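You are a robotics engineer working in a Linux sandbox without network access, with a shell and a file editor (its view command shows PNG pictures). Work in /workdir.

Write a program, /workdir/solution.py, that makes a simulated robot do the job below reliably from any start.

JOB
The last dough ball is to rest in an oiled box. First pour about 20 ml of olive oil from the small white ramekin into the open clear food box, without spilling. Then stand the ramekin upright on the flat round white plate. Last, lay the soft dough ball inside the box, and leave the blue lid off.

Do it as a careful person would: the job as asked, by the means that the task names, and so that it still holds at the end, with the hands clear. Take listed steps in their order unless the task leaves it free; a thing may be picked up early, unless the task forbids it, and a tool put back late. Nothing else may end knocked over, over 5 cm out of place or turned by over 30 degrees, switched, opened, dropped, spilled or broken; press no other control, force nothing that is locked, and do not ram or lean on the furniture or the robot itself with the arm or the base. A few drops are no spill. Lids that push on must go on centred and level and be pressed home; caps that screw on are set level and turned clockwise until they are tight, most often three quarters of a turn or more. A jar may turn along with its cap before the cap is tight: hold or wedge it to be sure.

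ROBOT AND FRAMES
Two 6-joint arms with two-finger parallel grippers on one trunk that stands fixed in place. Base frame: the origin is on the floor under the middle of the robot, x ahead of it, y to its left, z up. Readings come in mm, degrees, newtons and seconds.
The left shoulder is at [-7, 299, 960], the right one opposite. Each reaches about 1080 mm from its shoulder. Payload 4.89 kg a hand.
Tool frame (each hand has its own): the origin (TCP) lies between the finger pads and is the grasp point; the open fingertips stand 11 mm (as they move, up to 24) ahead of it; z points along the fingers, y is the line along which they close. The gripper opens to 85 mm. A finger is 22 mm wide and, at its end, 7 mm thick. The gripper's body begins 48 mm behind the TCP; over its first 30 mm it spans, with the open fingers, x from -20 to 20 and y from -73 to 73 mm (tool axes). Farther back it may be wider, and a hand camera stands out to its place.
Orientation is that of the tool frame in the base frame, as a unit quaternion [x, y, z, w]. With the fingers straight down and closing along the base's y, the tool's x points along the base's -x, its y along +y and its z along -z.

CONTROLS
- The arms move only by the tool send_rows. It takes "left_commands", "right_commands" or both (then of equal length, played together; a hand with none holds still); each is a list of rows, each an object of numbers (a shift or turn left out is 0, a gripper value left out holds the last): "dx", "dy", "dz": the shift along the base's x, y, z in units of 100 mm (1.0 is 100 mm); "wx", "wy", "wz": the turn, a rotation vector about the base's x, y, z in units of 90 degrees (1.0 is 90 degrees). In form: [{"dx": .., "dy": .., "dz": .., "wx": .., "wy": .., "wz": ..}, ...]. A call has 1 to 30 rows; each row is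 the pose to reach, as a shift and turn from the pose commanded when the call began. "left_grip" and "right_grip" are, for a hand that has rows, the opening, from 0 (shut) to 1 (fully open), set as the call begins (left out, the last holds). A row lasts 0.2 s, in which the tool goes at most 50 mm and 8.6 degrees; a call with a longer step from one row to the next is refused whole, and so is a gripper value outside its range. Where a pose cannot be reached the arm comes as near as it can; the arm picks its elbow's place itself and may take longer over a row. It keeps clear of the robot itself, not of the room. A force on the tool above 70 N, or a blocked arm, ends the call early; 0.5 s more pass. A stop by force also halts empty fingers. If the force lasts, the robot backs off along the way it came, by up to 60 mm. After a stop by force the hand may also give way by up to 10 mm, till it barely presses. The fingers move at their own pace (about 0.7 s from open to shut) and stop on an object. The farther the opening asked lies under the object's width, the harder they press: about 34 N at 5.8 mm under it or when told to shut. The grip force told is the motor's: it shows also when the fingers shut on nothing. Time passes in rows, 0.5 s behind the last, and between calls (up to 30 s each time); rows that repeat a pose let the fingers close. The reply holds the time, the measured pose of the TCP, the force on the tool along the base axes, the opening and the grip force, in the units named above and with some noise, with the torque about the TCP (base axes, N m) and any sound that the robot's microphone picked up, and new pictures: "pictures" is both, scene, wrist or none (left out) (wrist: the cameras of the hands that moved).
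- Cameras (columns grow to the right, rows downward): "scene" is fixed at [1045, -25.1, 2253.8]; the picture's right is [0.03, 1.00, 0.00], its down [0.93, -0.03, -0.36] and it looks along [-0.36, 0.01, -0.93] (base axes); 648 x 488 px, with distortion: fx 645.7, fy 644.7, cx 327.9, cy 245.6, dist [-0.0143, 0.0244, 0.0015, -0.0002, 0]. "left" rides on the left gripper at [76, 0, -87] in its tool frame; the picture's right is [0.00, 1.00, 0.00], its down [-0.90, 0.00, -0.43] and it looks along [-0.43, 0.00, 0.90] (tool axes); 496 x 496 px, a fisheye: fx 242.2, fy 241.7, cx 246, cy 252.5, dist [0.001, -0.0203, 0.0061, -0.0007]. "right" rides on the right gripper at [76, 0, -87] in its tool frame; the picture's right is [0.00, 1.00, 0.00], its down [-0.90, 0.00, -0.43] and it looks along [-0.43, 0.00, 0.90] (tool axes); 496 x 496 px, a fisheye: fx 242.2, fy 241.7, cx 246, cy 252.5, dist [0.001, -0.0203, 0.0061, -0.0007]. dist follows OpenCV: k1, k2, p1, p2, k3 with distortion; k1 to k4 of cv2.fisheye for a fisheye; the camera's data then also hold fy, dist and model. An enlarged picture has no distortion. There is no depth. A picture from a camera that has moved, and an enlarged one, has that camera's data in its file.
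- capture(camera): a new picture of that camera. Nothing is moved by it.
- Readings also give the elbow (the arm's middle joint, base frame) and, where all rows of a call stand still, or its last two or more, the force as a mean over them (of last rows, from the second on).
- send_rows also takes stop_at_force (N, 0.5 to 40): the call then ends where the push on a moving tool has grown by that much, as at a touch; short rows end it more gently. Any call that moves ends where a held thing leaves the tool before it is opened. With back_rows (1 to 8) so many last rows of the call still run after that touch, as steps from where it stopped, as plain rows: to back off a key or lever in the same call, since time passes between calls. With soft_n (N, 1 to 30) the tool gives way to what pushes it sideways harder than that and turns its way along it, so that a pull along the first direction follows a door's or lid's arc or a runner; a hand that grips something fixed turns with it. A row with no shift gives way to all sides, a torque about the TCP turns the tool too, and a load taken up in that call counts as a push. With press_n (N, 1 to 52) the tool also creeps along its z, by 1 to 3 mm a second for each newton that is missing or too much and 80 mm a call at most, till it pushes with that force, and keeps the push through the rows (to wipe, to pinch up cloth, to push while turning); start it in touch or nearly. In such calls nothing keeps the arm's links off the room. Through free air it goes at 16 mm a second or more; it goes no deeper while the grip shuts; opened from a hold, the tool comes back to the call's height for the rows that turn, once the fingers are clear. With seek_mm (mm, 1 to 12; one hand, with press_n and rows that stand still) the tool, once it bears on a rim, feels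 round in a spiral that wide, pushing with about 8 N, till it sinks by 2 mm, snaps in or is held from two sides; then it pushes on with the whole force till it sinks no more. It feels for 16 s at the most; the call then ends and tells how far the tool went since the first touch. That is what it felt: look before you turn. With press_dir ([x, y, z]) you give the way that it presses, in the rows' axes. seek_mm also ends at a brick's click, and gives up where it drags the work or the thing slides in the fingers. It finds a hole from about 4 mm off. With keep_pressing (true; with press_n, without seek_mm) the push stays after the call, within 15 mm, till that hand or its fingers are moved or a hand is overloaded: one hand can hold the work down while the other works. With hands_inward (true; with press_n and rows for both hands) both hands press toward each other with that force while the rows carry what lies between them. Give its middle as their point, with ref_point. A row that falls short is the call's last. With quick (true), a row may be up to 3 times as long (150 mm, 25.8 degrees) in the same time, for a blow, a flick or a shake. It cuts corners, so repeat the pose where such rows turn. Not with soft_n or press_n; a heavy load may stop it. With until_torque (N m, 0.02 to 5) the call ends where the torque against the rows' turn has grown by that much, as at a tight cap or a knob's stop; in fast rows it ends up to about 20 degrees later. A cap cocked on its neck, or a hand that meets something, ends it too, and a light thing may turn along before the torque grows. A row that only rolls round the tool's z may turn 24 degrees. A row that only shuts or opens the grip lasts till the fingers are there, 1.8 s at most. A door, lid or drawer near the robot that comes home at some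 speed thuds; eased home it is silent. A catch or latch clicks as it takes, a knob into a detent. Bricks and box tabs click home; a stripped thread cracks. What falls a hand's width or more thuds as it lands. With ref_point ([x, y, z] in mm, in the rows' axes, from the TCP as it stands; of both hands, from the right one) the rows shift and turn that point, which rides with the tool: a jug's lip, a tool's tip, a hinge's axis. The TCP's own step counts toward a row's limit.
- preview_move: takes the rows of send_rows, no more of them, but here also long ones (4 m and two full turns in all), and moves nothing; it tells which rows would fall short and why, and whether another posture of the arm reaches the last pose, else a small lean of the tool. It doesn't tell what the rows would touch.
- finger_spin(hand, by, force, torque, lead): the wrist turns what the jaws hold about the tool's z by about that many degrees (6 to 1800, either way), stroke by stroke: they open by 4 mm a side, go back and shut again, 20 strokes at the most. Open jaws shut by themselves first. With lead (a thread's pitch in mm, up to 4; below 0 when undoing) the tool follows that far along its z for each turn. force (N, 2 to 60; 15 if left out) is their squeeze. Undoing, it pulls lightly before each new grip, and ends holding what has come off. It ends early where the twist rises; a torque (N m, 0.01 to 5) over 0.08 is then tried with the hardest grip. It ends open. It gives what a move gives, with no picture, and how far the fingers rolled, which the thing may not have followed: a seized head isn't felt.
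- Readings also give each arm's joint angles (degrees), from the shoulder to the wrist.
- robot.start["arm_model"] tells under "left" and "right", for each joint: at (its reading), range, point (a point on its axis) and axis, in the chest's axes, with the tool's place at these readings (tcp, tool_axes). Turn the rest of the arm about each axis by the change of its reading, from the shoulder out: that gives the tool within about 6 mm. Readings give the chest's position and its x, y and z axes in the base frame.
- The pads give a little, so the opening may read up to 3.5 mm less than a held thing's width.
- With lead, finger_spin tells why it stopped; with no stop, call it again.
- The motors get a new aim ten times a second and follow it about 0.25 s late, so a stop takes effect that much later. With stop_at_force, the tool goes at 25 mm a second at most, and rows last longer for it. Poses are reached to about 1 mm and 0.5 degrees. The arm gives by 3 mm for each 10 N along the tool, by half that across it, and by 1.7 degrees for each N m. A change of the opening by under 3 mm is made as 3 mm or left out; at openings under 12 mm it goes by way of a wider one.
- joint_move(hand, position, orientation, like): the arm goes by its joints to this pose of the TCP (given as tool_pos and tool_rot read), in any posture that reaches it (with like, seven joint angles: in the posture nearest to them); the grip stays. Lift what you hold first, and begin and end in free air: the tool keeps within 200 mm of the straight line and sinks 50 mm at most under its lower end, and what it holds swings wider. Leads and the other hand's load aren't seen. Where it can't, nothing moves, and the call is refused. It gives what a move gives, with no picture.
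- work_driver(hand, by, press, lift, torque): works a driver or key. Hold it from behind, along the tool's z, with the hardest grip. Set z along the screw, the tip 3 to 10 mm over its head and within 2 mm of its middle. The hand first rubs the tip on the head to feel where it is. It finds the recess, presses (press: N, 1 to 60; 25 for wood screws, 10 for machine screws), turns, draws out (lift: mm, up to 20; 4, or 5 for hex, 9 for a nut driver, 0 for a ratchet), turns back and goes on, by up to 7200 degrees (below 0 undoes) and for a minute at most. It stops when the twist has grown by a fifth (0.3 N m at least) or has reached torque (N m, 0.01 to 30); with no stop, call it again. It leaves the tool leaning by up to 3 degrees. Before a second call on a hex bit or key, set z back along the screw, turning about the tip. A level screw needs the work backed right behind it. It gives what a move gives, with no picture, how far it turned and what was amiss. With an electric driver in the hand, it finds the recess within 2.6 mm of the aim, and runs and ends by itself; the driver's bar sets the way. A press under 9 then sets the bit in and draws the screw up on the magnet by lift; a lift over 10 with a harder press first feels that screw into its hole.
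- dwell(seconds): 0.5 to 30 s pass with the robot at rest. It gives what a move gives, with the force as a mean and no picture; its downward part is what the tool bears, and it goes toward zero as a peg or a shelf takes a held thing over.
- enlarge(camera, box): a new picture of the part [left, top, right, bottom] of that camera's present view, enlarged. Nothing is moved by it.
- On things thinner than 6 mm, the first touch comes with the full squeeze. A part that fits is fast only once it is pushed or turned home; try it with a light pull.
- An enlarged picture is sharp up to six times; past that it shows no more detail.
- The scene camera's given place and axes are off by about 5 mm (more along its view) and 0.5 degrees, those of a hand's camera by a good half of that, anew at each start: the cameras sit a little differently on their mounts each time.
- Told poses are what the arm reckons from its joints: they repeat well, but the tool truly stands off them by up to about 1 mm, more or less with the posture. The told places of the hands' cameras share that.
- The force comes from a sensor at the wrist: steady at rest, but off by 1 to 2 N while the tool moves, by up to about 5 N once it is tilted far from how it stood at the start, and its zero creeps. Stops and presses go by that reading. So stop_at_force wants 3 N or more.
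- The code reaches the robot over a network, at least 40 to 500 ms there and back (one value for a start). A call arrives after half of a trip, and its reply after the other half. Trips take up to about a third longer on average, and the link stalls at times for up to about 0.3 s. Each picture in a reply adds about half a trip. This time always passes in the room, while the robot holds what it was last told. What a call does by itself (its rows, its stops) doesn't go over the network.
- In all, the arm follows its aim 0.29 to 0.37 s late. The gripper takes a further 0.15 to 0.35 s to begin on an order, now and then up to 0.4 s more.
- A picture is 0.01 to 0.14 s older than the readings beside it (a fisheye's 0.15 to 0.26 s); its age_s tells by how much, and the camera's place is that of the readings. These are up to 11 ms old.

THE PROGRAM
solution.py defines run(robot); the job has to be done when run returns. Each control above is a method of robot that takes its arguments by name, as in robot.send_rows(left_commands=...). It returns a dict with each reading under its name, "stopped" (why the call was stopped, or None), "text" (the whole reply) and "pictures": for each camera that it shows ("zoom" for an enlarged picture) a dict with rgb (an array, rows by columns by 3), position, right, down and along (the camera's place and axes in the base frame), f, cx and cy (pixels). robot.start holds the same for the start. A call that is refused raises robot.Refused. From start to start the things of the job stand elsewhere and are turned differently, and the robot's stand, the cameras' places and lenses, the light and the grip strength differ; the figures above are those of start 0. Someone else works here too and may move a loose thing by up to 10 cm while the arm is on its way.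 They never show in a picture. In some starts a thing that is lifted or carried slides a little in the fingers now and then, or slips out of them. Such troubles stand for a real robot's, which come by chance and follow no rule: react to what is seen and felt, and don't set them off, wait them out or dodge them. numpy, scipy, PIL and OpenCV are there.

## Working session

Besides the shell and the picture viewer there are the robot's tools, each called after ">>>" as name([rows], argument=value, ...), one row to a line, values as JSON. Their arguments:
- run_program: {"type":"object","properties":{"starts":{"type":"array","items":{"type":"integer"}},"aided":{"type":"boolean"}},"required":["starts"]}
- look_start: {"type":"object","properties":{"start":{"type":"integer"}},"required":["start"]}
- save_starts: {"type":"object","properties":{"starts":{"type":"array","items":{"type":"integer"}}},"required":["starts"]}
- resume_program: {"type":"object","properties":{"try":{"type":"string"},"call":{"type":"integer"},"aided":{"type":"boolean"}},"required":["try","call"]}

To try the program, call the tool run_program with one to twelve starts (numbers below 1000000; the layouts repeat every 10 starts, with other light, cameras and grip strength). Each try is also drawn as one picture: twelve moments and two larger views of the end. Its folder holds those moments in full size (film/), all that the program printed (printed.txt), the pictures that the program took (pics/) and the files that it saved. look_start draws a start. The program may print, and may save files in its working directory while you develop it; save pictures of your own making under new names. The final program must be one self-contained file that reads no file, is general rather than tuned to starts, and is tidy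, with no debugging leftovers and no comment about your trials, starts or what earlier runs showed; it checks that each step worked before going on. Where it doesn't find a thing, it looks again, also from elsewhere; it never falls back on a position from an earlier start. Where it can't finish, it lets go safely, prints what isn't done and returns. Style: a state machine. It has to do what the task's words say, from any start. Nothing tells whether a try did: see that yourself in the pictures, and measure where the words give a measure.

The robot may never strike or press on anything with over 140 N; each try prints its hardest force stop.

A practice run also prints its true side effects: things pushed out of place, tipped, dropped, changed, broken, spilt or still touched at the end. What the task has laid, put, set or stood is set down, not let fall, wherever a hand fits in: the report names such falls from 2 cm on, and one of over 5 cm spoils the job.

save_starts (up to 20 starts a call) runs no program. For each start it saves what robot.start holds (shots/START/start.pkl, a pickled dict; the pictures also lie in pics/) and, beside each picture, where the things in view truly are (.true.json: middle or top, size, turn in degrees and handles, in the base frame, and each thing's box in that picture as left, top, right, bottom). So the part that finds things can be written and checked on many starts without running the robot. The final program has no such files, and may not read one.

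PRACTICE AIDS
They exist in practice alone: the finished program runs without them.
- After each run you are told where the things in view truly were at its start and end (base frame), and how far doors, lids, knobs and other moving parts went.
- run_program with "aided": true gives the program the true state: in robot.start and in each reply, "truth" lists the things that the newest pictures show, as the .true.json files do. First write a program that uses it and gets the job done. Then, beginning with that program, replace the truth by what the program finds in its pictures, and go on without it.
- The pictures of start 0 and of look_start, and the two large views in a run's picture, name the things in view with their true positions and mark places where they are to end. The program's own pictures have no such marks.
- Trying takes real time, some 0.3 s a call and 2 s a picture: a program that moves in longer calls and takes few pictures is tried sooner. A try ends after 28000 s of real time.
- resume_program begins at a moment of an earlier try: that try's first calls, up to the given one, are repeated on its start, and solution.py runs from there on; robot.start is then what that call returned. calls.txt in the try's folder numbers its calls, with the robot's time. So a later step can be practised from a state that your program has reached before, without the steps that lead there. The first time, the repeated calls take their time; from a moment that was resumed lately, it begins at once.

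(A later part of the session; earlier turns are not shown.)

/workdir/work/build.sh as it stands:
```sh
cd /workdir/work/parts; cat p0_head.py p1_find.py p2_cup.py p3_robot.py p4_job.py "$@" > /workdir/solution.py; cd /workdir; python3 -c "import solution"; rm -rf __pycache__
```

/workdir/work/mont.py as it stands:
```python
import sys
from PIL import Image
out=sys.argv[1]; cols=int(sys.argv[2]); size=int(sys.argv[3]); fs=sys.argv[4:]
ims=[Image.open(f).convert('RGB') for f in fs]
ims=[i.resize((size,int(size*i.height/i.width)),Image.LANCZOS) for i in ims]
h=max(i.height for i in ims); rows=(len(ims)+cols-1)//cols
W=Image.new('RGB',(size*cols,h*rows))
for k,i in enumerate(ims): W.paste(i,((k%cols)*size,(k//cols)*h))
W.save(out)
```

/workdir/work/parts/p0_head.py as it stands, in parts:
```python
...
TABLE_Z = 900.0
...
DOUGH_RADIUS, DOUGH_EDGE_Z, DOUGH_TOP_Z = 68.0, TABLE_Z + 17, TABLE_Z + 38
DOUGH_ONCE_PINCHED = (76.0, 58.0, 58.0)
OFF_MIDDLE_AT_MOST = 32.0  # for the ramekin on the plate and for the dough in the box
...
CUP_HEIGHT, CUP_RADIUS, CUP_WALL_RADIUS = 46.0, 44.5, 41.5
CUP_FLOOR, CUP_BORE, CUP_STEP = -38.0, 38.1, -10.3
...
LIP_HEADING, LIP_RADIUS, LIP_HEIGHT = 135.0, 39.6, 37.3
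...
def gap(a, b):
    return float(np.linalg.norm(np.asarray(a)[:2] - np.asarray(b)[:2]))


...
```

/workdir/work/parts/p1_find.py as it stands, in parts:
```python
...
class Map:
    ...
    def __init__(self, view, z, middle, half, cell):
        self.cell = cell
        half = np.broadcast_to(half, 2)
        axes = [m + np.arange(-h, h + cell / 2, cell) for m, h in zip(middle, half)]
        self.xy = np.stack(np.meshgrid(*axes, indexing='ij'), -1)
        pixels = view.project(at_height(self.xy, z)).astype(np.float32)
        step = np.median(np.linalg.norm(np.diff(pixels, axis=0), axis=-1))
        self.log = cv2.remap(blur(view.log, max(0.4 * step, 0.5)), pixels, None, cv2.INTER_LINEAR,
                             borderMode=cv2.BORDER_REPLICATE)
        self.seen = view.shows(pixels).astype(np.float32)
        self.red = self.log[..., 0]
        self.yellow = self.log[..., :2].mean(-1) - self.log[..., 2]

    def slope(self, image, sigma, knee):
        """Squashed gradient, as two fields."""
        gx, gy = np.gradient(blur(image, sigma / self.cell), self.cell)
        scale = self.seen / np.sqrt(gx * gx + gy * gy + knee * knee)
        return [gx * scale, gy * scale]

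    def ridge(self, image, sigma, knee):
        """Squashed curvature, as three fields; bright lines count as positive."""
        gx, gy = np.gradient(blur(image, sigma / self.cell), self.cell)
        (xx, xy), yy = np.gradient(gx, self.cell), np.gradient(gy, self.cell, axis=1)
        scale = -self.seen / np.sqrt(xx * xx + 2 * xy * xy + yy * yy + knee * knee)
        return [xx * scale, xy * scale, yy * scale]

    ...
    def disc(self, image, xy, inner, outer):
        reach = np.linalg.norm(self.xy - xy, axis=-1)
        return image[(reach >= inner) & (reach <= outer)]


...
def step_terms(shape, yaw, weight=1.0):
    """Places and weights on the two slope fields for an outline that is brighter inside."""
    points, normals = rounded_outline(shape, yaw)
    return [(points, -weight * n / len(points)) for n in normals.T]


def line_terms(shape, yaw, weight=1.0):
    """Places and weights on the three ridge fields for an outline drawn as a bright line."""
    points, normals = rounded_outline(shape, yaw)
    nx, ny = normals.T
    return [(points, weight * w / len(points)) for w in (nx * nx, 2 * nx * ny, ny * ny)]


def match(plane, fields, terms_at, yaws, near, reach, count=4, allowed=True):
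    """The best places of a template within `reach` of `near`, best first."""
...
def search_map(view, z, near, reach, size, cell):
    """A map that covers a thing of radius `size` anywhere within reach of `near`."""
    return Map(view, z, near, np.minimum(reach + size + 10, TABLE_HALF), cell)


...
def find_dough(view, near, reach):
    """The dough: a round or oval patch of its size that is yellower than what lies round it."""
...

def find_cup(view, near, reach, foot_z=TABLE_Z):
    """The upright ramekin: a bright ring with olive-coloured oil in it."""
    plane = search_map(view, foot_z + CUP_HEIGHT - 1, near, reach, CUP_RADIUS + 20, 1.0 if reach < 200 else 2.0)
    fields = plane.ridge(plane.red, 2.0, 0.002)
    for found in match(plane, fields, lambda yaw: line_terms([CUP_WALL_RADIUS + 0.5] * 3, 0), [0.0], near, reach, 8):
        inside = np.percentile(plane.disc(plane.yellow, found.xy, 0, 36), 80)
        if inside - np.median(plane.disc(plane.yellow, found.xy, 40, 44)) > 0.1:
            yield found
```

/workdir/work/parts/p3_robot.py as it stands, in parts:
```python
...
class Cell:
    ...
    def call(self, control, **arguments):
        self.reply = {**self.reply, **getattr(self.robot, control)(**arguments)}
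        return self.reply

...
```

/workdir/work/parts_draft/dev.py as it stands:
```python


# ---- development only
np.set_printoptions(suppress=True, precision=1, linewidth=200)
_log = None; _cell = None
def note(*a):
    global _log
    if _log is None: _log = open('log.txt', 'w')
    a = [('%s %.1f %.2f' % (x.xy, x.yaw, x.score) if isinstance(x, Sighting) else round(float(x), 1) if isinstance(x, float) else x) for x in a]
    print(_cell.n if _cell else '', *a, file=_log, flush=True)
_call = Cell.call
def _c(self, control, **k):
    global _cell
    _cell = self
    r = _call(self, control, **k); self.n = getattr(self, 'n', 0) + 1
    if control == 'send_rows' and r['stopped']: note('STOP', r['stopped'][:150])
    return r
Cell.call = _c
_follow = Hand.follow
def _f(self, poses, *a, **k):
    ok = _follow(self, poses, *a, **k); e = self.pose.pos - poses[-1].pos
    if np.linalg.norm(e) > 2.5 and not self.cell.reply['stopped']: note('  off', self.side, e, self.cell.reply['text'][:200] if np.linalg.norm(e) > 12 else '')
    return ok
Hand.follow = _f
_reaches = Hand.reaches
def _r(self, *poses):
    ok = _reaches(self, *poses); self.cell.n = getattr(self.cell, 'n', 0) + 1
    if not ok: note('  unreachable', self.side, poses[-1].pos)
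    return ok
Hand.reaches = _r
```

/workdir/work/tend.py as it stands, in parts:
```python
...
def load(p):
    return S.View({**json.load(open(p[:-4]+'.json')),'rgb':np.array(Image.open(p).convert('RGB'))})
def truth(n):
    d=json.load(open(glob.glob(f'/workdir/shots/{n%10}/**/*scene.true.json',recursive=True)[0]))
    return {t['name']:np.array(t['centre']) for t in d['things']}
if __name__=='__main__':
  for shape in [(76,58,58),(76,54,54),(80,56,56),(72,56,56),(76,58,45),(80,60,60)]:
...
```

```bash
cd /workdir/work; sed -i 's/DOUGH_ONCE_PINCHED = (76.0, 58.0, 58.0)/DOUGH_ONCE_PINCHED = (80.0, 55.0, 55.0)/' parts/p0_head.py; sh build.sh dev.py; cat > tscene.py <<'E'
import sys,glob,time; from tend import *
from multiprocessing import Pool
def one(n):
    t=truth(n); v=load(glob.glob(f'/workdir/shots/{n}/**/*scene.png',recursive=True)[0])
    f=list(S.find_dough(v,np.array(S.TABLE_MIDDLE),np.inf))
    d=[S.gap(s.xy,t['dough ball']) for s in f]
    return n, round(max([s.score for s,e in zip(f,d) if e<30] or [0]),2), round(max([s.score for s,e in zip(f,d) if e>=30] or [0]),2), round(d[0])
with Pool(4) as p: print(p.map(one,range(0,60,2)))
E
time python3 tscene.py
```

```text
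[(0, 0.96, 0.63, 13), (2, 0.95, 0.66, 9), (4, 0.95, 0.69, 7), (6, 0.96, 0.56, 9), (8, 0.94, 0.56, 11), (10, 0.95, 0.66, 12), (12, 0.96, 0.54, 5), (14, 0.94, 0.58, 12), (16, 0.97, 0.59, 5), (18, 0.95, 0.52, 12), (20, 0.97, 0.53, 8), (22, 0.95, 0.54, 4), (24, 0.96, 0.64, 12), (26, 0.95, 0.57, 7), (28, 0.96, 0.57, 15), (30, 0.94, 0.6, 6), (32, 0.97, 0.51, 3), (34, 0.95, 0.58, 11), (36, 0.92, 0.71, 5), (38, 0.93, 0.58, 14), (40, 0.96, 0.52, 2), (42, 0.96, 0.59, 10), (44, 0.94, 0.55, 18), (46, 0.96, 0.57, 10), (48, 0.93, 0.52, 18), (50, 0.94, 0.56, 14), (52, 0.96, 0.57, 8), (54, 0.96, 0.62, 3), (56, 0.93, 0.53, 10), (58, 0.95, 0.61, 3)]
real	0m3.727s
user	0m6.004s
sys	0m0.795s
```

>>> run_program(starts=[40,41,42,43,44,45])

```text
start 40: the program ran to its end; ended at 180 s after 149 calls; force stops 0; side effects: none; picture: runs/017_start40/film.png
truly, at the start (base frame, mm): oil ramekin middle [679.0, 12.0, 923.0], turned 70.0 degrees; food box middle [607.0, -184.0, 934.0], turned -2.0 degrees; side plate middle [650.0, 230.0, 910.0], turned -90.0 degrees; dough ball middle [885.0, -229.0, 917.0]; lid middle [650.0, -450.0, 918.0], turned -90.0 degrees
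truly, at the end (base frame, mm): oil ramekin middle [651.0, 230.0, 929.0], turned 74.0 degrees; food box middle [607.0, -184.0, 934.0], turned -2.0 degrees; side plate middle [650.0, 230.0, 910.0], turned -90.0 degrees; dough ball middle [885.0, -229.0, 917.0]; lid middle [650.0, -450.0, 918.0], turned -90.0 degrees
truly, parts that move: kitchen scale tare button slides from 0 (shut) to 2 (open) mm: -0 at the start, -0 to -0 on the way, -0 at the end
Setback: the ramekin is out of sight.
Giving up: the ramekin is nowhere to be seen.
Oil poured: 19.4 of 35.2 ml.
Not done: stand the ramekin on the plate; lay the dough in the box.

start 41: the program ran to its end; ended at 200 s after 133 calls; force stops 0; side effects: none; picture: runs/017_start41/film.png
truly, at the start (base frame, mm): oil ramekin middle [590.0, 100.0, 923.0], turned -90.0 degrees; food box middle [535.0, -72.0, 934.0], turned 76.0 degrees; side plate middle [563.0, 269.0, 910.0], turned -83.0 degrees; dough ball middle [835.0, -179.0, 917.0]
truly, at the end (base frame, mm): oil ramekin middle [562.0, 273.0, 929.0], turned -86.0 degrees; food box middle [535.0, -72.0, 934.0], turned 76.0 degrees; side plate middle [563.0, 269.0, 910.0], turned -83.0 degrees; dough ball middle [536.0, -72.0, 923.0]; lid middle [600.0, -400.0, 918.0], turned -90.0 degrees; basil sprig middle [720.0, 476.0, 989.0], turned -85.0 degrees; basil sprig middle [762.0, 413.0, 997.0], turned -111.0 degrees; basil sprig middle [753.0, 504.0, 999.0], turned -103.0 degrees
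truly, parts that move: kitchen scale tare button slides from 0 (shut) to 2 (open) mm: -0 at the start, -0 to -0 on the way, -0 at the end
Oil poured: 19.0 of 33.8 ml.
All done.

start 42: the program ran to its end; ended at 186 s after 148 calls; force stops 0; side effects: none; picture: runs/017_start42/film.png
truly, at the start (base frame, mm): oil ramekin middle [666.0, 70.0, 923.0], turned -66.0 degrees; food box middle [653.0, -129.0, 934.0], turned -33.0 degrees; side plate middle [645.0, 308.0, 910.0], turned -90.0 degrees; dough ball middle [935.0, -229.0, 917.0]
truly, at the end (base frame, mm): oil ramekin middle [644.0, 307.0, 929.0], turned -62.0 degrees; food box middle [653.0, -129.0, 934.0], turned -33.0 degrees; side plate middle [645.0, 308.0, 910.0], turned -90.0 degrees; dough ball middle [935.0, -229.0, 917.0]
truly, parts that move: kitchen scale tare button slides from 0 (shut) to 2 (open) mm: -0 at the start, -0 to -0 on the way, -0 at the end
Setback: the ramekin is out of sight.
Giving up: the ramekin is nowhere to be seen.
Oil poured: 19.5 of 33.8 ml.
Not done: stand the ramekin on the plate; lay the dough in the box.

start 43: the program ran to its end; ended at 260 s after 165 calls; force stops 0; side effects: none; picture: runs/017_start43/film.png
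truly, at the start (base frame, mm): oil ramekin middle [736.0, 69.0, 923.0], turned 163.0 degrees; food box middle [686.0, -149.0, 934.0], turned 82.0 degrees; side plate middle [632.0, 326.0, 910.0], turned 87.0 degrees; dough ball middle [935.0, -279.0, 917.0]
truly, at the end (base frame, mm): oil ramekin middle [630.0, 327.0, 929.0], turned 168.0 degrees; food box middle [686.0, -149.0, 934.0], turned 82.0 degrees; side plate middle [632.0, 326.0, 910.0], turned 87.0 degrees; dough ball middle [686.0, -148.0, 922.0]
truly, parts that move: kitchen scale tare button slides from 0 (shut) to 2 (open) mm: -0 at the start, -0 to -0 on the way, -0 at the end
Setback: the ramekin is out of sight.
Oil poured: 19.8 of 33.6 ml.
All done.

start 44: the program ran to its end; ended at 339 s after 268 calls; force stops 0; side effects: none; picture: runs/017_start44/film.png
truly, at the start (base frame, mm): oil ramekin middle [682.0, 78.0, 923.0], turned 179.0 degrees; food box middle [591.0, -130.0, 934.0], turned -54.0 degrees; side plate middle [580.0, 417.0, 910.0], turned 174.0 degrees; dough ball middle [885.0, -179.0, 917.0]; basil sprig middle [812.0, 413.0, 997.0], turned -111.0 degrees; basil sprig middle [770.0, 476.0, 989.0], turned -85.0 degrees
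truly, at the end (base frame, mm): oil ramekin middle [682.0, 78.0, 923.0], turned 179.0 degrees; food box middle [591.0, -130.0, 934.0], turned -54.0 degrees; side plate middle [580.0, 417.0, 910.0], turned 174.0 degrees; dough ball middle [885.0, -179.0, 917.0]; lid middle [650.0, -400.0, 918.0], turned -90.0 degrees
truly, parts that move: kitchen scale tare button slides from 0 (shut) to 2 (open) mm: -0 at the start, -0 to -0 on the way, -0 at the end
Setback: the ramekin is out of sight.
Setback: the ramekin is out of sight.
Setback: the ramekin is out of sight.
Setback: the ramekin is out of sight.
Setback: the ramekin is out of sight.
Setback: the ramekin is out of sight.
Setback: the ramekin is out of sight.
Setback: the ramekin is out of sight.
Giving up: too many tries.
Not done: pour the oil into the box; stand the ramekin on the plate; lay the dough in the box.

start 45: the program ran to its end; ended at 219 s after 149 calls; force stops 0; side effects: none; picture: runs/017_start45/film.png
truly, at the start (base frame, mm): oil ramekin middle [715.0, 61.0, 923.0], turned -57.0 degrees; food box middle [641.0, -173.0, 934.0], turned 168.0 degrees; side plate middle [641.0, 320.0, 910.0], turned 6.0 degrees; dough ball middle [935.0, -179.0, 917.0]
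truly, at the end (base frame, mm): oil ramekin middle [642.0, 318.0, 929.0], turned -61.0 degrees; food box middle [641.0, -173.0, 934.0], turned 168.0 degrees; side plate middle [641.0, 320.0, 910.0], turned 6.0 degrees; dough ball middle [643.0, -174.0, 922.0]
truly, parts that move: kitchen scale tare button slides from 0 (shut) to 2 (open) mm: -0 at the start, -0 to -0 on the way, -0 at the end
Oil poured: 21.0 of 34.4 ml.
All done.
```

```bash
cd /workdir/runs; cat 017_start41/log.txt | cut -c1-170; echo; head -30 017_start44/log.txt | cut -c1-170; for n in 40 42 43 45; do echo; grep -A8 -m1 "== check_ramekin" 017_start$n/log.txt; grep -A7 -m1 "== take_ramekin" 017_start$n/log.txt | grep spot; done
```

```text
0 == survey
0 == let_go
6 spot food box scene [533.8 -70.6] 76.2 0.90
8 spot dough ball scene [ 827.8 -178.4] 1.1 0.92
10 spot plate scene [563.  267.1] -0.0 1.00
12 spot ramekin scene [589.1 100. ] 0.6 0.99
15 spot plate left [559.4 269.9] -0.6 0.99
18 spot food box right [537.8 -71.3] 76.6 0.95
18 scene error [-0.2 -1. ]
21 spot food box right [534.5 -68.8] 76.5 0.85
21 == take_ramekin
24 spot ramekin left [587.6  98.9] -0.2 0.98
28 spot ramekin left [587.1  98.3] -1.0 0.85
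31 spot ramekin left [586.1  98.7] -1.7 0.69
32 touch left False [616.4  69.3 943.3]
34 fit 9.0 [ 9.  9.  7.  2. 10. 10.] x [-3.  -3.1  2.7  0.5  0.1] rim z 948.4 tilt 1.1
34   held [ 4.4 41.6 -2.7] [-0.3  3.9] 6.0 25.1
37 fit 9.0 [ 9.  9. -2.  1. 10. 10.] x [ 0.   0.1  0.   0.  -0. ] rim z 963.4 tilt 1.1
37   held [ 4.3 41.6 -2.7] [-0.3  3.9] 6.0 24.8
40 fit 9.0 [ 9.  9.  3. -1. 10. 10.] x [-0.1  0.9 -1.4  0.1 -0.8] rim z 1028.3 tilt 1.1
40   held [ 3.7 42.3 -1.2] [0.3 3.2] 6.0 24.9
40 == carry_to_box
41 spot food box right [534.6 -69.6] 76.4 0.83
44 fit 9.0 [ 9. 10. 10.  9. 10. 10.] x [-0.  -0.6  1.2 -0.1  0.7] rim z 1030.9 tilt 1.3
44   held [ 4.2 41.9 -2.4] [-0.2  3.9] 6.0 24.4
45 spot food box right [533.6 -69.4] 77.7 0.60
45 == gauge_oil
49 fit 9.0 [ 9.  9. 10.  7. 10.  9.] x [ 0.1 -0.2  0.1  0.2  0.1] rim z 1045.2 tilt 27.2
49   held [ 4.3 41.7 -2.4] [-0.3  3.8] 6.0 24.2
49 oil [33.6 33.9]
49 == pour
53 fit 9.0 [ 9.  9. 10.  9.  9. 10.] x [ 0.1  0.  -0.6  0.  -0. ] rim z 1046.6 tilt 39.0
53   held [ 4.2 42.  -1.9] [-0.3  3.8] 6.0 24.7
54 spot food box right [533.8 -70.7] 76.2 0.57
58 == gauge_oil
62 fit 9.0 [ 9. 10. 10.  9. 10.  9.] x [ 0.1 -0.1  0.5  0.1 -0.1] rim z 1045.3 tilt 27.1
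62   held [ 4.2 41.7 -2.3] [-0.4  3.6] 6.0 24.5
62 oil [14.2 15.3]
64 == stand_ramekin
65 spot plate scene [563.2 268. ] 0.6 0.99
69 fit 9.0 [ 9.  9.  9.  8. 10. 10.] x [-0.2  0.3 -0.   0.1  0.3] rim z 1029.4 tilt 1.1
69   held [ 4.1 42.  -2.3] [-0.2  4. ] 6.0 24.3
70 spot plate scene [563.1 267.6] -2.5 0.59
73 spot plate scene [561.9 269.2] -0.2 0.57
74 STOP stopped in row 15 (left hand): the force on the tool changed by as much as was asked; the commanded pose now l
74 touch left True [591.5 243.9 949.7]
77 == check_ramekin
81 spot plate left [559.7 270. ] 0.2 0.99
84 spot ramekin left [560.6 273. ] 0.1 0.94
84 == take_dough
87 spot food box right [537.6 -71.7] 76.5 0.95
90 spot dough ball right [ 835.8 -178.4] 0.0 0.89
93 spot food box left [536.2 -67.2] 76.5 0.90
97 spot dough ball right [ 835.2 -178.8] -0.6 0.90
100 spot dough ball right [ 834.9 -180. ] -0.6 0.83
101 force 0.3 open 80.0 grip 0.0
102 touch right False [ 835.2 -179.   934.8]
106 force -2.1 open 10.3 grip 14.6
108 == lay_dough
109 spot food box left [536.8 -67.2] 76.5 0.90
113 spot food box left [535.2 -66.2] 75.9 0.64
114 force -2.4 open 9.9 grip 13.8
117 STOP stopped in row 18 (right hand): the force on the tool changed by as much as was asked; the commanded pose now 
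117 touch right True [537.8 -71.7 960.5]
120 force 0.1 open 60.5 grip 0.0
122 == check_dough
126 spot food box right [537.8 -71.3] 76.4 0.93
129 spot dough ball right [540.  -73.2] 44.6 0.86
129 == let_go

0 == survey
0 == let_go
6 spot food box scene [ 587.7 -146.6] 125.4 0.80
8 spot dough ball scene [ 883.4 -196.4] 0.3 0.93
10 spot plate scene [580.4 406.4] 0.7 1.00
12 spot ramekin scene [680.   63.9] 0.0 0.96
15 spot plate left [578.7 420.1] 0.2 0.99
18 spot food box right [ 589.4 -128.2] 126.0 0.95
18 scene error [  0.  -16.1]
21 spot food box right [ 585.6 -131.9] 126.2 0.79
21 == take_ramekin
24 spot ramekin left [679.   79.8] 0.8 0.98
28 spot ramekin left [678.2  79.9] 0.5 0.70
31 spot ramekin left None
31 !! the ramekin is out of sight
31 == survey
31 == let_go
39 spot food box scene [ 587.6 -130.5] 125.4 0.80
41 spot dough ball scene [ 883.4 -180.3] 0.1 0.93
43 spot plate scene [580.4 422.5] 0.4 1.00
45 spot ramekin scene [680.   79.9] 0.2 0.96
48 spot plate left [579.4 419.8] 1.4 0.99
51 spot food box right [ 589.3 -127.4] 126.3 0.95
51 scene error [ -0.3 -16.3]
54 spot food box right [ 585.8 -132. ] 126.2 0.78
54 == take_ramekin
57 spot ramekin left [679.3  79.5] 0.8 0.98
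61 spot ramekin left [678.3  79.9] 0.1 0.68
64 spot ramekin left None
64 !! the ramekin is out of sight

77 == check_ramekin
81 spot plate left [648.6 228.8] 0.3 0.98
84 spot ramekin left None
87 spot ramekin left None
91 spot ramekin left None
91 !! the ramekin is out of sight
91 == survey
91 == let_go
97 spot food box scene [ 601.2 -184. ] 177.4 0.72
24 spot ramekin left [678.2  11.7] 0.0 0.98
28 spot ramekin left [677.6  10.4] 0.1 0.85
31 spot ramekin left [677.1  11.4] 0.1 0.73

77 == check_ramekin
81 spot plate left [646.7 303.8] 0.1 0.99
84 spot ramekin left None
87 spot ramekin left None
91 spot ramekin left None
91 !! the ramekin is out of sight
91 == survey
91 == let_go
97 spot food box scene [ 654.1 -131.1] 147.2 0.83
24 spot ramekin left [669.3  68.7] 0.8 0.98
28 spot ramekin left [668.9  68.6] 1.1 0.84
31 spot ramekin left [667.5  69.1] 0.8 0.74

80 == check_ramekin
84 spot plate left [630.7 321.8] -0.0 0.99
87 spot ramekin left None
90 spot ramekin left None
94 spot ramekin left None
94 !! the ramekin is out of sight
94 == survey
94 == let_go
100 spot food box scene [ 685.8 -149.9] 82.4 0.87
24 spot ramekin left [737.8  66.2] 1.5 0.98
28 spot ramekin left [736.8  67.3] 0.5 0.71
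31 spot ramekin left [737.   68.1] 0.3 0.56

91 == check_ramekin
95 spot plate left [643.  319.5] 0.1 0.98
98 spot ramekin left [644.4 321.1] 0.3 0.98
98 == take_dough
101 spot food box right [ 642.7 -175.6] 167.4 0.96
104 spot dough ball right [ 935.4 -182.2] -0.3 0.92
107 spot food box left [ 639.9 -173.6] 168.0 0.90
108   unreachable right [ 943.3 -181.2  933.9]
109   unreachable right [ 940.  -181.6  933.7]
24 spot ramekin left [716.6  63. ] 0.2 0.98
28 spot ramekin left [716.9  62.2] -0.6 0.85
31 spot ramekin left [715.4  62.6] -5.2 0.71
```

```bash
cd /workdir; cat > work/pic.py <<'E'
"""pic.py run call...: the pictures taken at these calls"""
import sys,glob
def pic(run,call):
    calls=[l.split() for l in open(f'/workdir/runs/{run}/calls.txt')]
    shots=[int(c[0]) for c in calls if c[-1] in('capture','enlarge')]
    files=[f for f in sorted(glob.glob(f'/workdir/runs/{run}/pics/*.png'),key=lambda f:int(f.split('/')[-1].split('_')[0])) if '/000_' not in f]
    return files[shots.index(call)]
if __name__=='__main__':
    for a in sys.argv[1:]:
        r,c=a.split(':'); print(pic(r,int(c)))
E
python3 work/mont.py work/m0.png 4 400 $(python3 work/pic.py 017_start40:84 017_start42:84 017_start43:87 017_start41:84 017_start44:28 017_start44:31 017_start41:37 017_start41:40)
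```

```text
(no output)
```

View /workdir/work/m0.png

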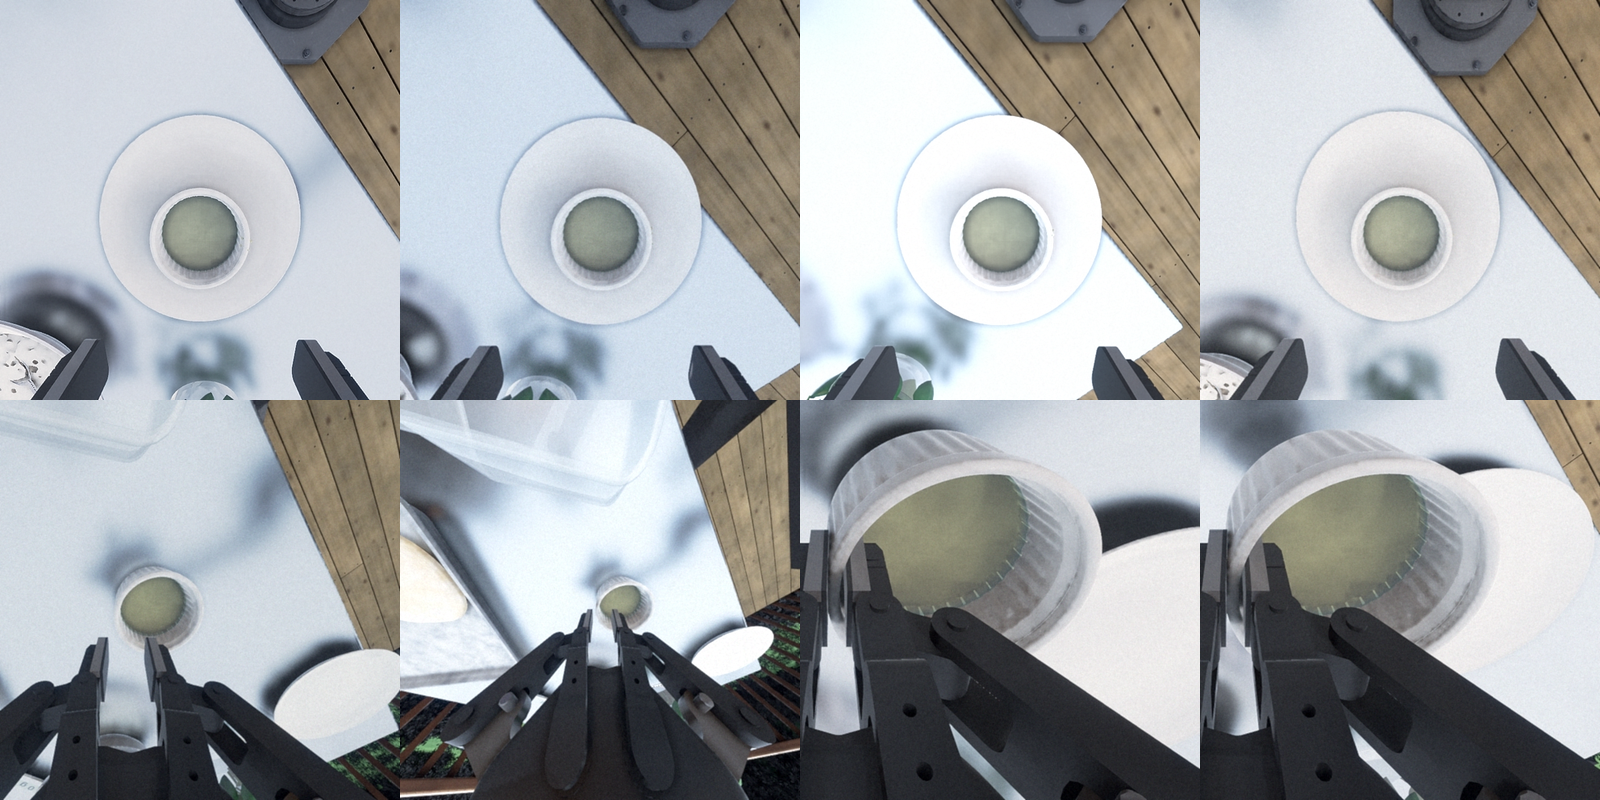

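```bash
cd /workdir/work; cat > tcup2.py <<'E'
import sys,glob,re; from tend import *; from pic import pic
from multiprocessing import Pool
def cases():
    for d in sorted(glob.glob('/workdir/runs/017_*')):
        run=d.split('/')[-1]; n=int(run.split('start')[1]); t=truth(n); poured=False; seen=0
        for line in open(d+'/log.txt'):
            if 'check_ramekin' in line: poured=True
            g=re.match(r'(\d+) spot ramekin (\w+)',line)
            if g and seen<9:
                seen+=1
                yield run,int(g[1]),g[2],poured,(t['side plate'] if poured else t['oil ramekin'])[:2]
def old(c):
    run,call,cam,poured,xy=c; v=load(pic(run,call))
    plane=S.search_map(v,945,xy,115,65,1.0)
    f=S.match(plane,plane.ridge(plane.red,2.0,0.002),lambda yaw:S.line_terms([42]*3,0),[0.0],xy,115,3)[0]
    out=[]
    for im in (plane.yellow, plane.log[...,1]-plane.log[...,2], -plane.log[...,2]):
        out.append(np.percentile(plane.disc(im,f.xy,0,36),80)-np.median(plane.disc(im,f.xy,40,44)))
    return '%s %3d %-5s %d err %3d score %.2f yellow %.2f green %.2f dark %.2f'%(run,call,cam,poured,S.gap(f.xy,xy),f.score,*out)
if __name__=='__main__':
    with Pool(4) as p: print('\n'.join(p.map(old,list(cases()))))
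E
python3 tcup2.py; grep -h " fit " ../runs/017_*/log.txt | cut -d'[' -f2 | cut -d']' -f1 | awk '{print $1,$2,$5,$6}' | sort | uniq -c
```

```text
017_start40  12 scene 0 err   3 score 0.98 yellow 0.18 green 0.19 dark 0.58
017_start40  24 left  0 err   0 score 0.98 yellow 0.17 green 0.18 dark 0.68
017_start40  28 left  0 err   2 score 0.85 yellow 0.17 green 0.18 dark 0.70
017_start40  31 left  0 err   2 score 0.73 yellow 0.16 green 0.16 dark 0.75
017_start40  84 left  1 err   1 score 0.97 yellow 0.09 green 0.11 dark 0.57
017_start40  87 left  1 err   1 score 0.87 yellow 0.09 green 0.11 dark 0.53
017_start40  91 left  1 err   1 score 0.76 yellow 0.09 green 0.11 dark 0.47
017_start40 109 left  1 err 126 score 0.14 yellow 0.03 green 0.02 dark 0.35
017_start40 115 right 1 err  14 score 0.55 yellow 0.00 green 0.02 dark 0.34
017_start41  12 scene 0 err   0 score 0.99 yellow 0.22 green 0.22 dark 0.69
017_start41  24 left  0 err   2 score 0.98 yellow 0.21 green 0.21 dark 0.67
017_start41  28 left  0 err   3 score 0.85 yellow 0.20 green 0.20 dark 0.69
017_start41  31 left  0 err   3 score 0.69 yellow 0.18 green 0.18 dark 0.67
017_start41  84 left  1 err   4 score 0.94 yellow 0.12 green 0.13 dark 0.56
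017_start42  12 scene 0 err   8 score 0.98 yellow 0.19 green 0.20 dark 0.63
017_start42  24 left  0 err   3 score 0.98 yellow 0.18 green 0.18 dark 0.73
017_start42  28 left  0 err   3 score 0.84 yellow 0.18 green 0.18 dark 0.74
017_start42  31 left  0 err   1 score 0.73 yellow 0.18 green 0.18 dark 0.74
017_start42  84 left  1 err   3 score 0.96 yellow 0.10 green 0.11 dark 0.62
017_start42  87 left  1 err   4 score 0.82 yellow 0.10 green 0.11 dark 0.57
017_start42  91 left  1 err  18 score 0.68 yellow 0.11 green 0.12 dark 0.40
017_start42 106 left  1 err 115 score 0.00 yellow 0.01 green 0.02 dark 0.03
017_start42 110 left  1 err 115 score 0.00 yellow 0.00 green 0.00 dark 0.00
017_start43  12 scene 0 err  12 score 0.99 yellow 0.21 green 0.22 dark 0.66
017_start43  24 left  0 err   3 score 0.98 yellow 0.17 green 0.17 dark 0.68
017_start43  28 left  0 err   2 score 0.71 yellow 0.16 green 0.17 dark 0.66
017_start43  31 left  0 err   1 score 0.56 yellow 0.17 green 0.17 dark 0.64
017_start43  87 left  1 err   1 score 0.89 yellow 0.08 green 0.09 dark 0.57
017_start43  90 left  1 err   5 score 0.82 yellow 0.08 green 0.09 dark 0.51
017_start43  94 left  1 err   5 score 0.87 yellow 0.08 green 0.10 dark 0.45
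017_start43 106 scene 1 err  11 score 0.98 yellow 0.11 green 0.13 dark 0.56
017_start43 112 left  1 err   1 score 0.91 yellow 0.08 green 0.09 dark 0.55
017_start44  12 scene 0 err  14 score 0.96 yellow 0.20 green 0.21 dark 0.57
017_start44  24 left  0 err   3 score 0.98 yellow 0.18 green 0.19 dark 0.67
017_start44  28 left  0 err   4 score 0.70 yellow 0.18 green 0.19 dark 0.68
017_start44  31 left  0 err   5 score 0.55 yellow 0.20 green 0.19 dark 0.59
017_start44  45 scene 0 err  14 score 0.96 yellow 0.20 green 0.21 dark 0.57
017_start44  57 left  0 err   3 score 0.98 yellow 0.19 green 0.19 dark 0.68
017_start44  61 left  0 err   4 score 0.68 yellow 0.18 green 0.19 dark 0.67
017_start44  64 left  0 err   4 score 0.58 yellow 0.21 green 0.20 dark 0.62
017_start44  78 scene 0 err  14 score 0.97 yellow 0.20 green 0.21 dark 0.57
017_start45  12 scene 0 err   5 score 0.97 yellow 0.24 green 0.23 dark 0.63
017_start45  24 left  0 err   2 score 0.98 yellow 0.21 green 0.21 dark 0.75
017_start45  28 left  0 err   2 score 0.85 yellow 0.22 green 0.21 dark 0.76
017_start45  31 left  0 err   1 score 0.71 yellow 0.21 green 0.20 dark 0.77
017_start45  98 left  1 err   3 score 0.98 yellow 0.11 green 0.13 dark 0.64
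     11 10. 10. 10. 10.
      1 10. 10. 10. 9.
      5 10. 9. 10. 10.
      8 9. 10. 10. 10.
      1 9. 10. 10. 8.
      3 9. 10. 10. 9.
      1 9. 10. 9. 9.
      1 9. 8. 10. 10.
      8 9. 9. 10. 10.
      2 9. 9. 10. 9.
      1 9. 9. 9. 10.
```

```bash
cd /workdir/work; cat > toil.py <<'E'
import sys,glob,re,pickle,os; from tend import *; from pic import pic
from multiprocessing import Pool
import cv2
def cases(pat):
    for d in sorted(glob.glob('/workdir/runs/'+pat)):
        run=d.split('/')[-1]
        for line in open(d+'/log.txt'):
            g=re.match(r'(\d+) oil (.*)',line)
            if g: yield run,int(g[1]),g[2]
def tool_of(v):
    # the tool's pose from an enlarged picture is not known; guess it from the json of the picture
    return None
E
python3 - <<'E'
import json,sys; sys.path.insert(0,'/workdir/work')
from pic import pic
p=pic('017_start41',49); print(open(p[:-4]+'.json').read())
E
python3 mont.py m0.png 4 400 $(python3 pic.py 017_start41:49 017_start41:53 017_start41:62 $(for n in 40 42 43; do grep " oil " ../runs/017_start$n/log.txt | head -2 | awk -v n=$n '{print "017_start" n ":" $1}'; done | tail -5))
```

```text
{"position": [511.8, -148.0, 1139.1], "right": [-0.6383, 0.6604, -0.3956], "down": [0.5298, 0.7497, 0.3966], "along": [0.5585, 0.0436, -0.8284], "f": 410.8, "cx": 38.7, "cy": 126.6, "age_s": 0.207}
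```

View /workdir/work/m0.png

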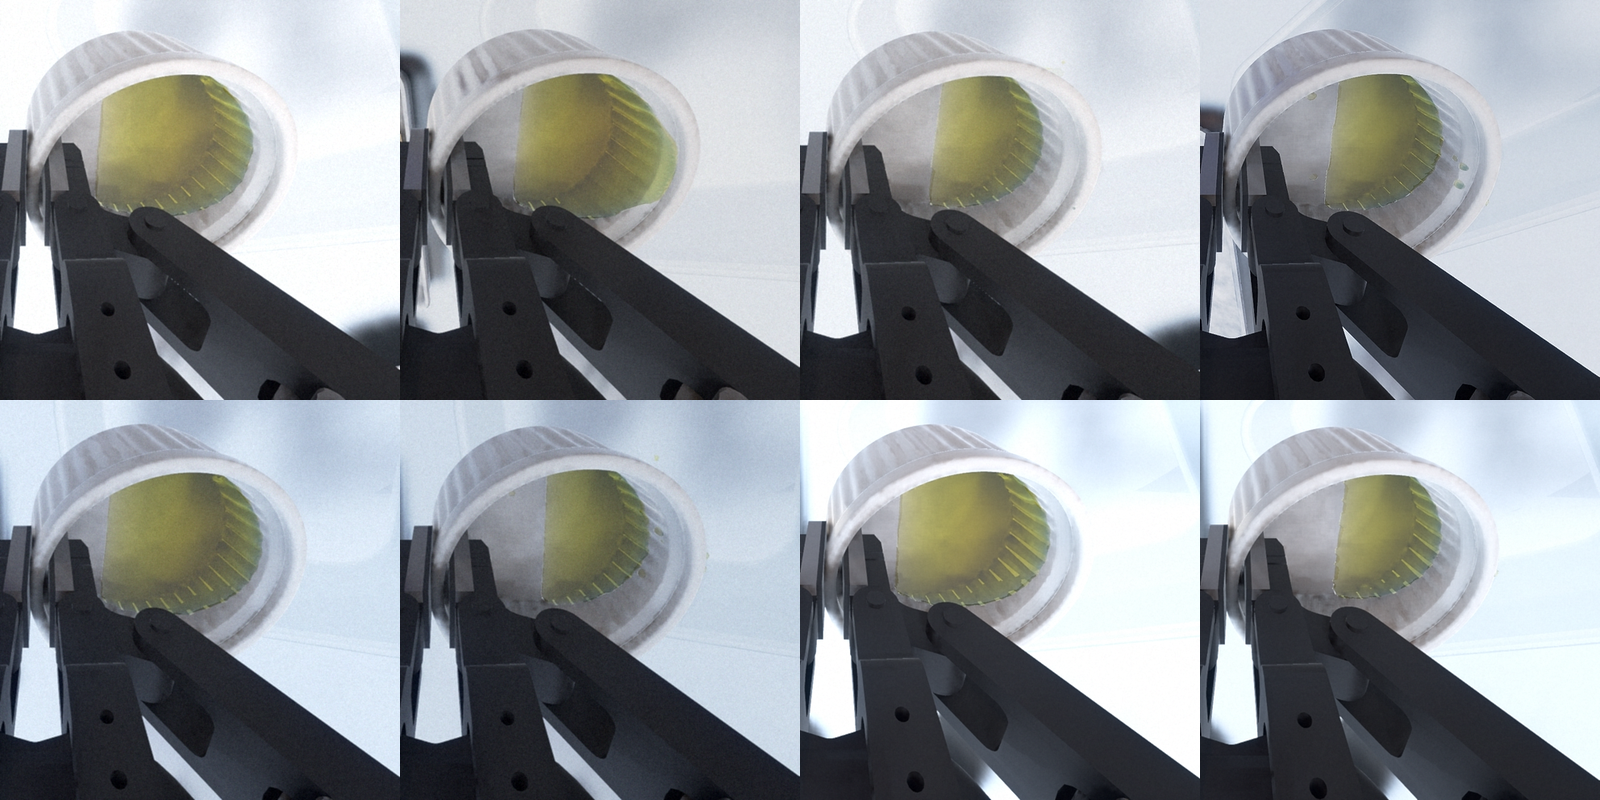

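```bash
cd /workdir/work; python3 - <<'E'
p='parts/p1_find.py'; s=open(p).read()
i=s.index('def find_cup')
s=s[:i]+'''def find_cup(view, near, reach):
    """The upright ramekin: a bright ring round a dark, greenish disc of oil."""
    rim, oil = (search_map(view, TABLE_Z + z, near, reach, CUP_RADIUS + 20, 1.0 if reach < 200 else 2.0)
                for z in (CUP_HEIGHT, CUP_HEIGHT + CUP_FLOOR + 7))
    fields = rim.ridge(rim.red, 2.0, 0.002) + rim.slope(rim.blue, 2.0, 0.02) + oil.slope(oil.blue, 2.0, 0.02)
    terms = (line_terms([CUP_WALL_RADIUS + 0.5] * 3, 0, 0.4)
             + step_terms([LIP_RADIUS] * 3, 0, -0.35) + step_terms([CUP_BORE] * 3, 0, -0.35))
    green = rim.log[..., 1] - rim.blue
    for found in match(rim, fields, lambda yaw: terms, [0.0], near, reach, 8):
        if np.percentile(rim.disc(green, found.xy, 0, 36), 80) - np.median(rim.disc(green, found.xy, 40, 44)) > 0.05:
            yield found
'''
s=s.replace("        self.red = self.log[..., 0]\n        self.yellow = self.log[..., :2].mean(-1) - self.log[..., 2]","        self.red, self.blue = self.log[..., 0], self.log[..., 2]\n        self.yellow = self.log[..., :2].mean(-1) - self.blue")
open(p,'w').write(s)
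E
sh build.sh dev.py; cat > tcup3.py <<'E'
from tcup2 import *
def sc(f,xy,tol):
    d=[S.gap(s.xy,xy) for s in f]
    tr=[(s.score,e) for s,e in zip(f,d) if e<tol]; fa=[s.score for s,e in zip(f,d) if e>=tol]
    return max(tr or [(0,0)]), max(fa or [0])
def new(c):
    run,call,cam,poured,xy=c; v=load(pic(run,call))
    (s,e),fa=sc(list(S.find_cup(v,xy,115.0)),xy,22)
    return '%s %3d %-5s %d true %.2f err %.1f false %.2f'%(run,call,cam,poured,s,e,fa)
def scene(n):
    t=truth(n); v=load(glob.glob(f'/workdir/shots/{n}/**/*scene.png',recursive=True)[0])
    (s,e),fa=sc(list(S.find_cup(v,np.array(S.TABLE_MIDDLE),np.inf)),t['oil ramekin'],25)
    return round(s,2),round(fa,2)
if __name__=='__main__':
    with Pool(4) as p:
        print('\n'.join(p.map(new,list(cases()))))
        r=np.array(p.map(scene,range(60))); print(np.sort(r[:,0])[:8].tolist(),np.sort(r[:,1])[-8:].tolist())
E
python3 tcup3.py
```

```text
017_start40  12 scene 0 true 1.01 err 3.8 false 0.09
017_start40  24 left  0 true 1.02 err 0.7 false 0.18
017_start40  28 left  0 true 0.81 err 1.3 false 0.28
017_start40  31 left  0 true 0.67 err 1.7 false 0.30
017_start40  84 left  1 true 1.02 err 0.8 false 0.00
017_start40  87 left  1 true 0.96 err 0.9 false 0.00
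017_start40  91 left  1 true 0.78 err 1.5 false 0.00
017_start40 109 left  1 true 0.00 err 0.0 false 0.00
017_start40 115 right 1 true 0.00 err 0.0 false 0.00
017_start41  12 scene 0 true 1.05 err 0.4 false 0.13
017_start41  24 left  0 true 1.03 err 3.0 false 0.17
017_start41  28 left  0 true 0.81 err 3.3 false 0.31
017_start41  31 left  0 true 0.67 err 3.4 false 0.32
017_start41  84 left  1 true 1.01 err 4.6 false 0.20
017_start42  12 scene 0 true 1.02 err 8.9 false 0.35
017_start42  24 left  0 true 1.04 err 3.7 false 0.25
017_start42  28 left  0 true 0.84 err 3.4 false 0.29
017_start42  31 left  0 true 0.70 err 2.0 false 0.32
017_start42  84 left  1 true 1.03 err 3.7 false 0.00
017_start42  87 left  1 true 0.97 err 4.4 false 0.12
017_start42  91 left  1 true 0.71 err 6.4 false 0.00
017_start42 106 left  1 true 0.00 err 0.0 false 0.00
017_start42 110 left  1 true 0.00 err 0.0 false 0.00
017_start43  12 scene 0 true 1.05 err 11.8 false 0.09
017_start43  24 left  0 true 1.01 err 3.0 false 0.21
017_start43  28 left  0 true 0.79 err 2.3 false 0.26
017_start43  31 left  0 true 0.66 err 1.9 false 0.32
017_start43  87 left  1 true 0.99 err 1.6 false 0.17
017_start43  90 left  1 true 0.79 err 2.2 false 0.00
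017_start43  94 left  1 true 0.57 err 2.6 false 0.16
017_start43 106 scene 1 true 0.90 err 12.1 false 0.14
017_start43 112 left  1 true 0.98 err 1.5 false 0.17
017_start44  12 scene 0 true 0.84 err 14.4 false 0.12
017_start44  24 left  0 true 1.03 err 3.7 false 0.18
017_start44  28 left  0 true 0.80 err 3.8 false 0.28
017_start44  31 left  0 true 0.60 err 3.7 false 0.30
017_start44  45 scene 0 true 0.84 err 14.4 false 0.13
017_start44  57 left  0 true 1.03 err 3.5 false 0.19
017_start44  61 left  0 true 0.80 err 3.8 false 0.28
017_start44  64 left  0 true 0.63 err 3.8 false 0.30
017_start44  78 scene 0 true 0.84 err 14.4 false 0.14
017_start45  12 scene 0 true 1.00 err 3.0 false 0.08
017_start45  24 left  0 true 1.03 err 2.7 false 0.23
017_start45  28 left  0 true 0.82 err 2.9 false 0.31
017_start45  31 left  0 true 0.67 err 2.3 false 0.33
017_start45  98 left  1 true 1.04 err 3.1 false 0.21
[0.76, 0.83, 0.83, 0.83, 0.84, 0.85, 0.85, 0.85] [0.5, 0.5, 0.51, 0.52, 0.53, 0.58, 0.59, 0.6]
```

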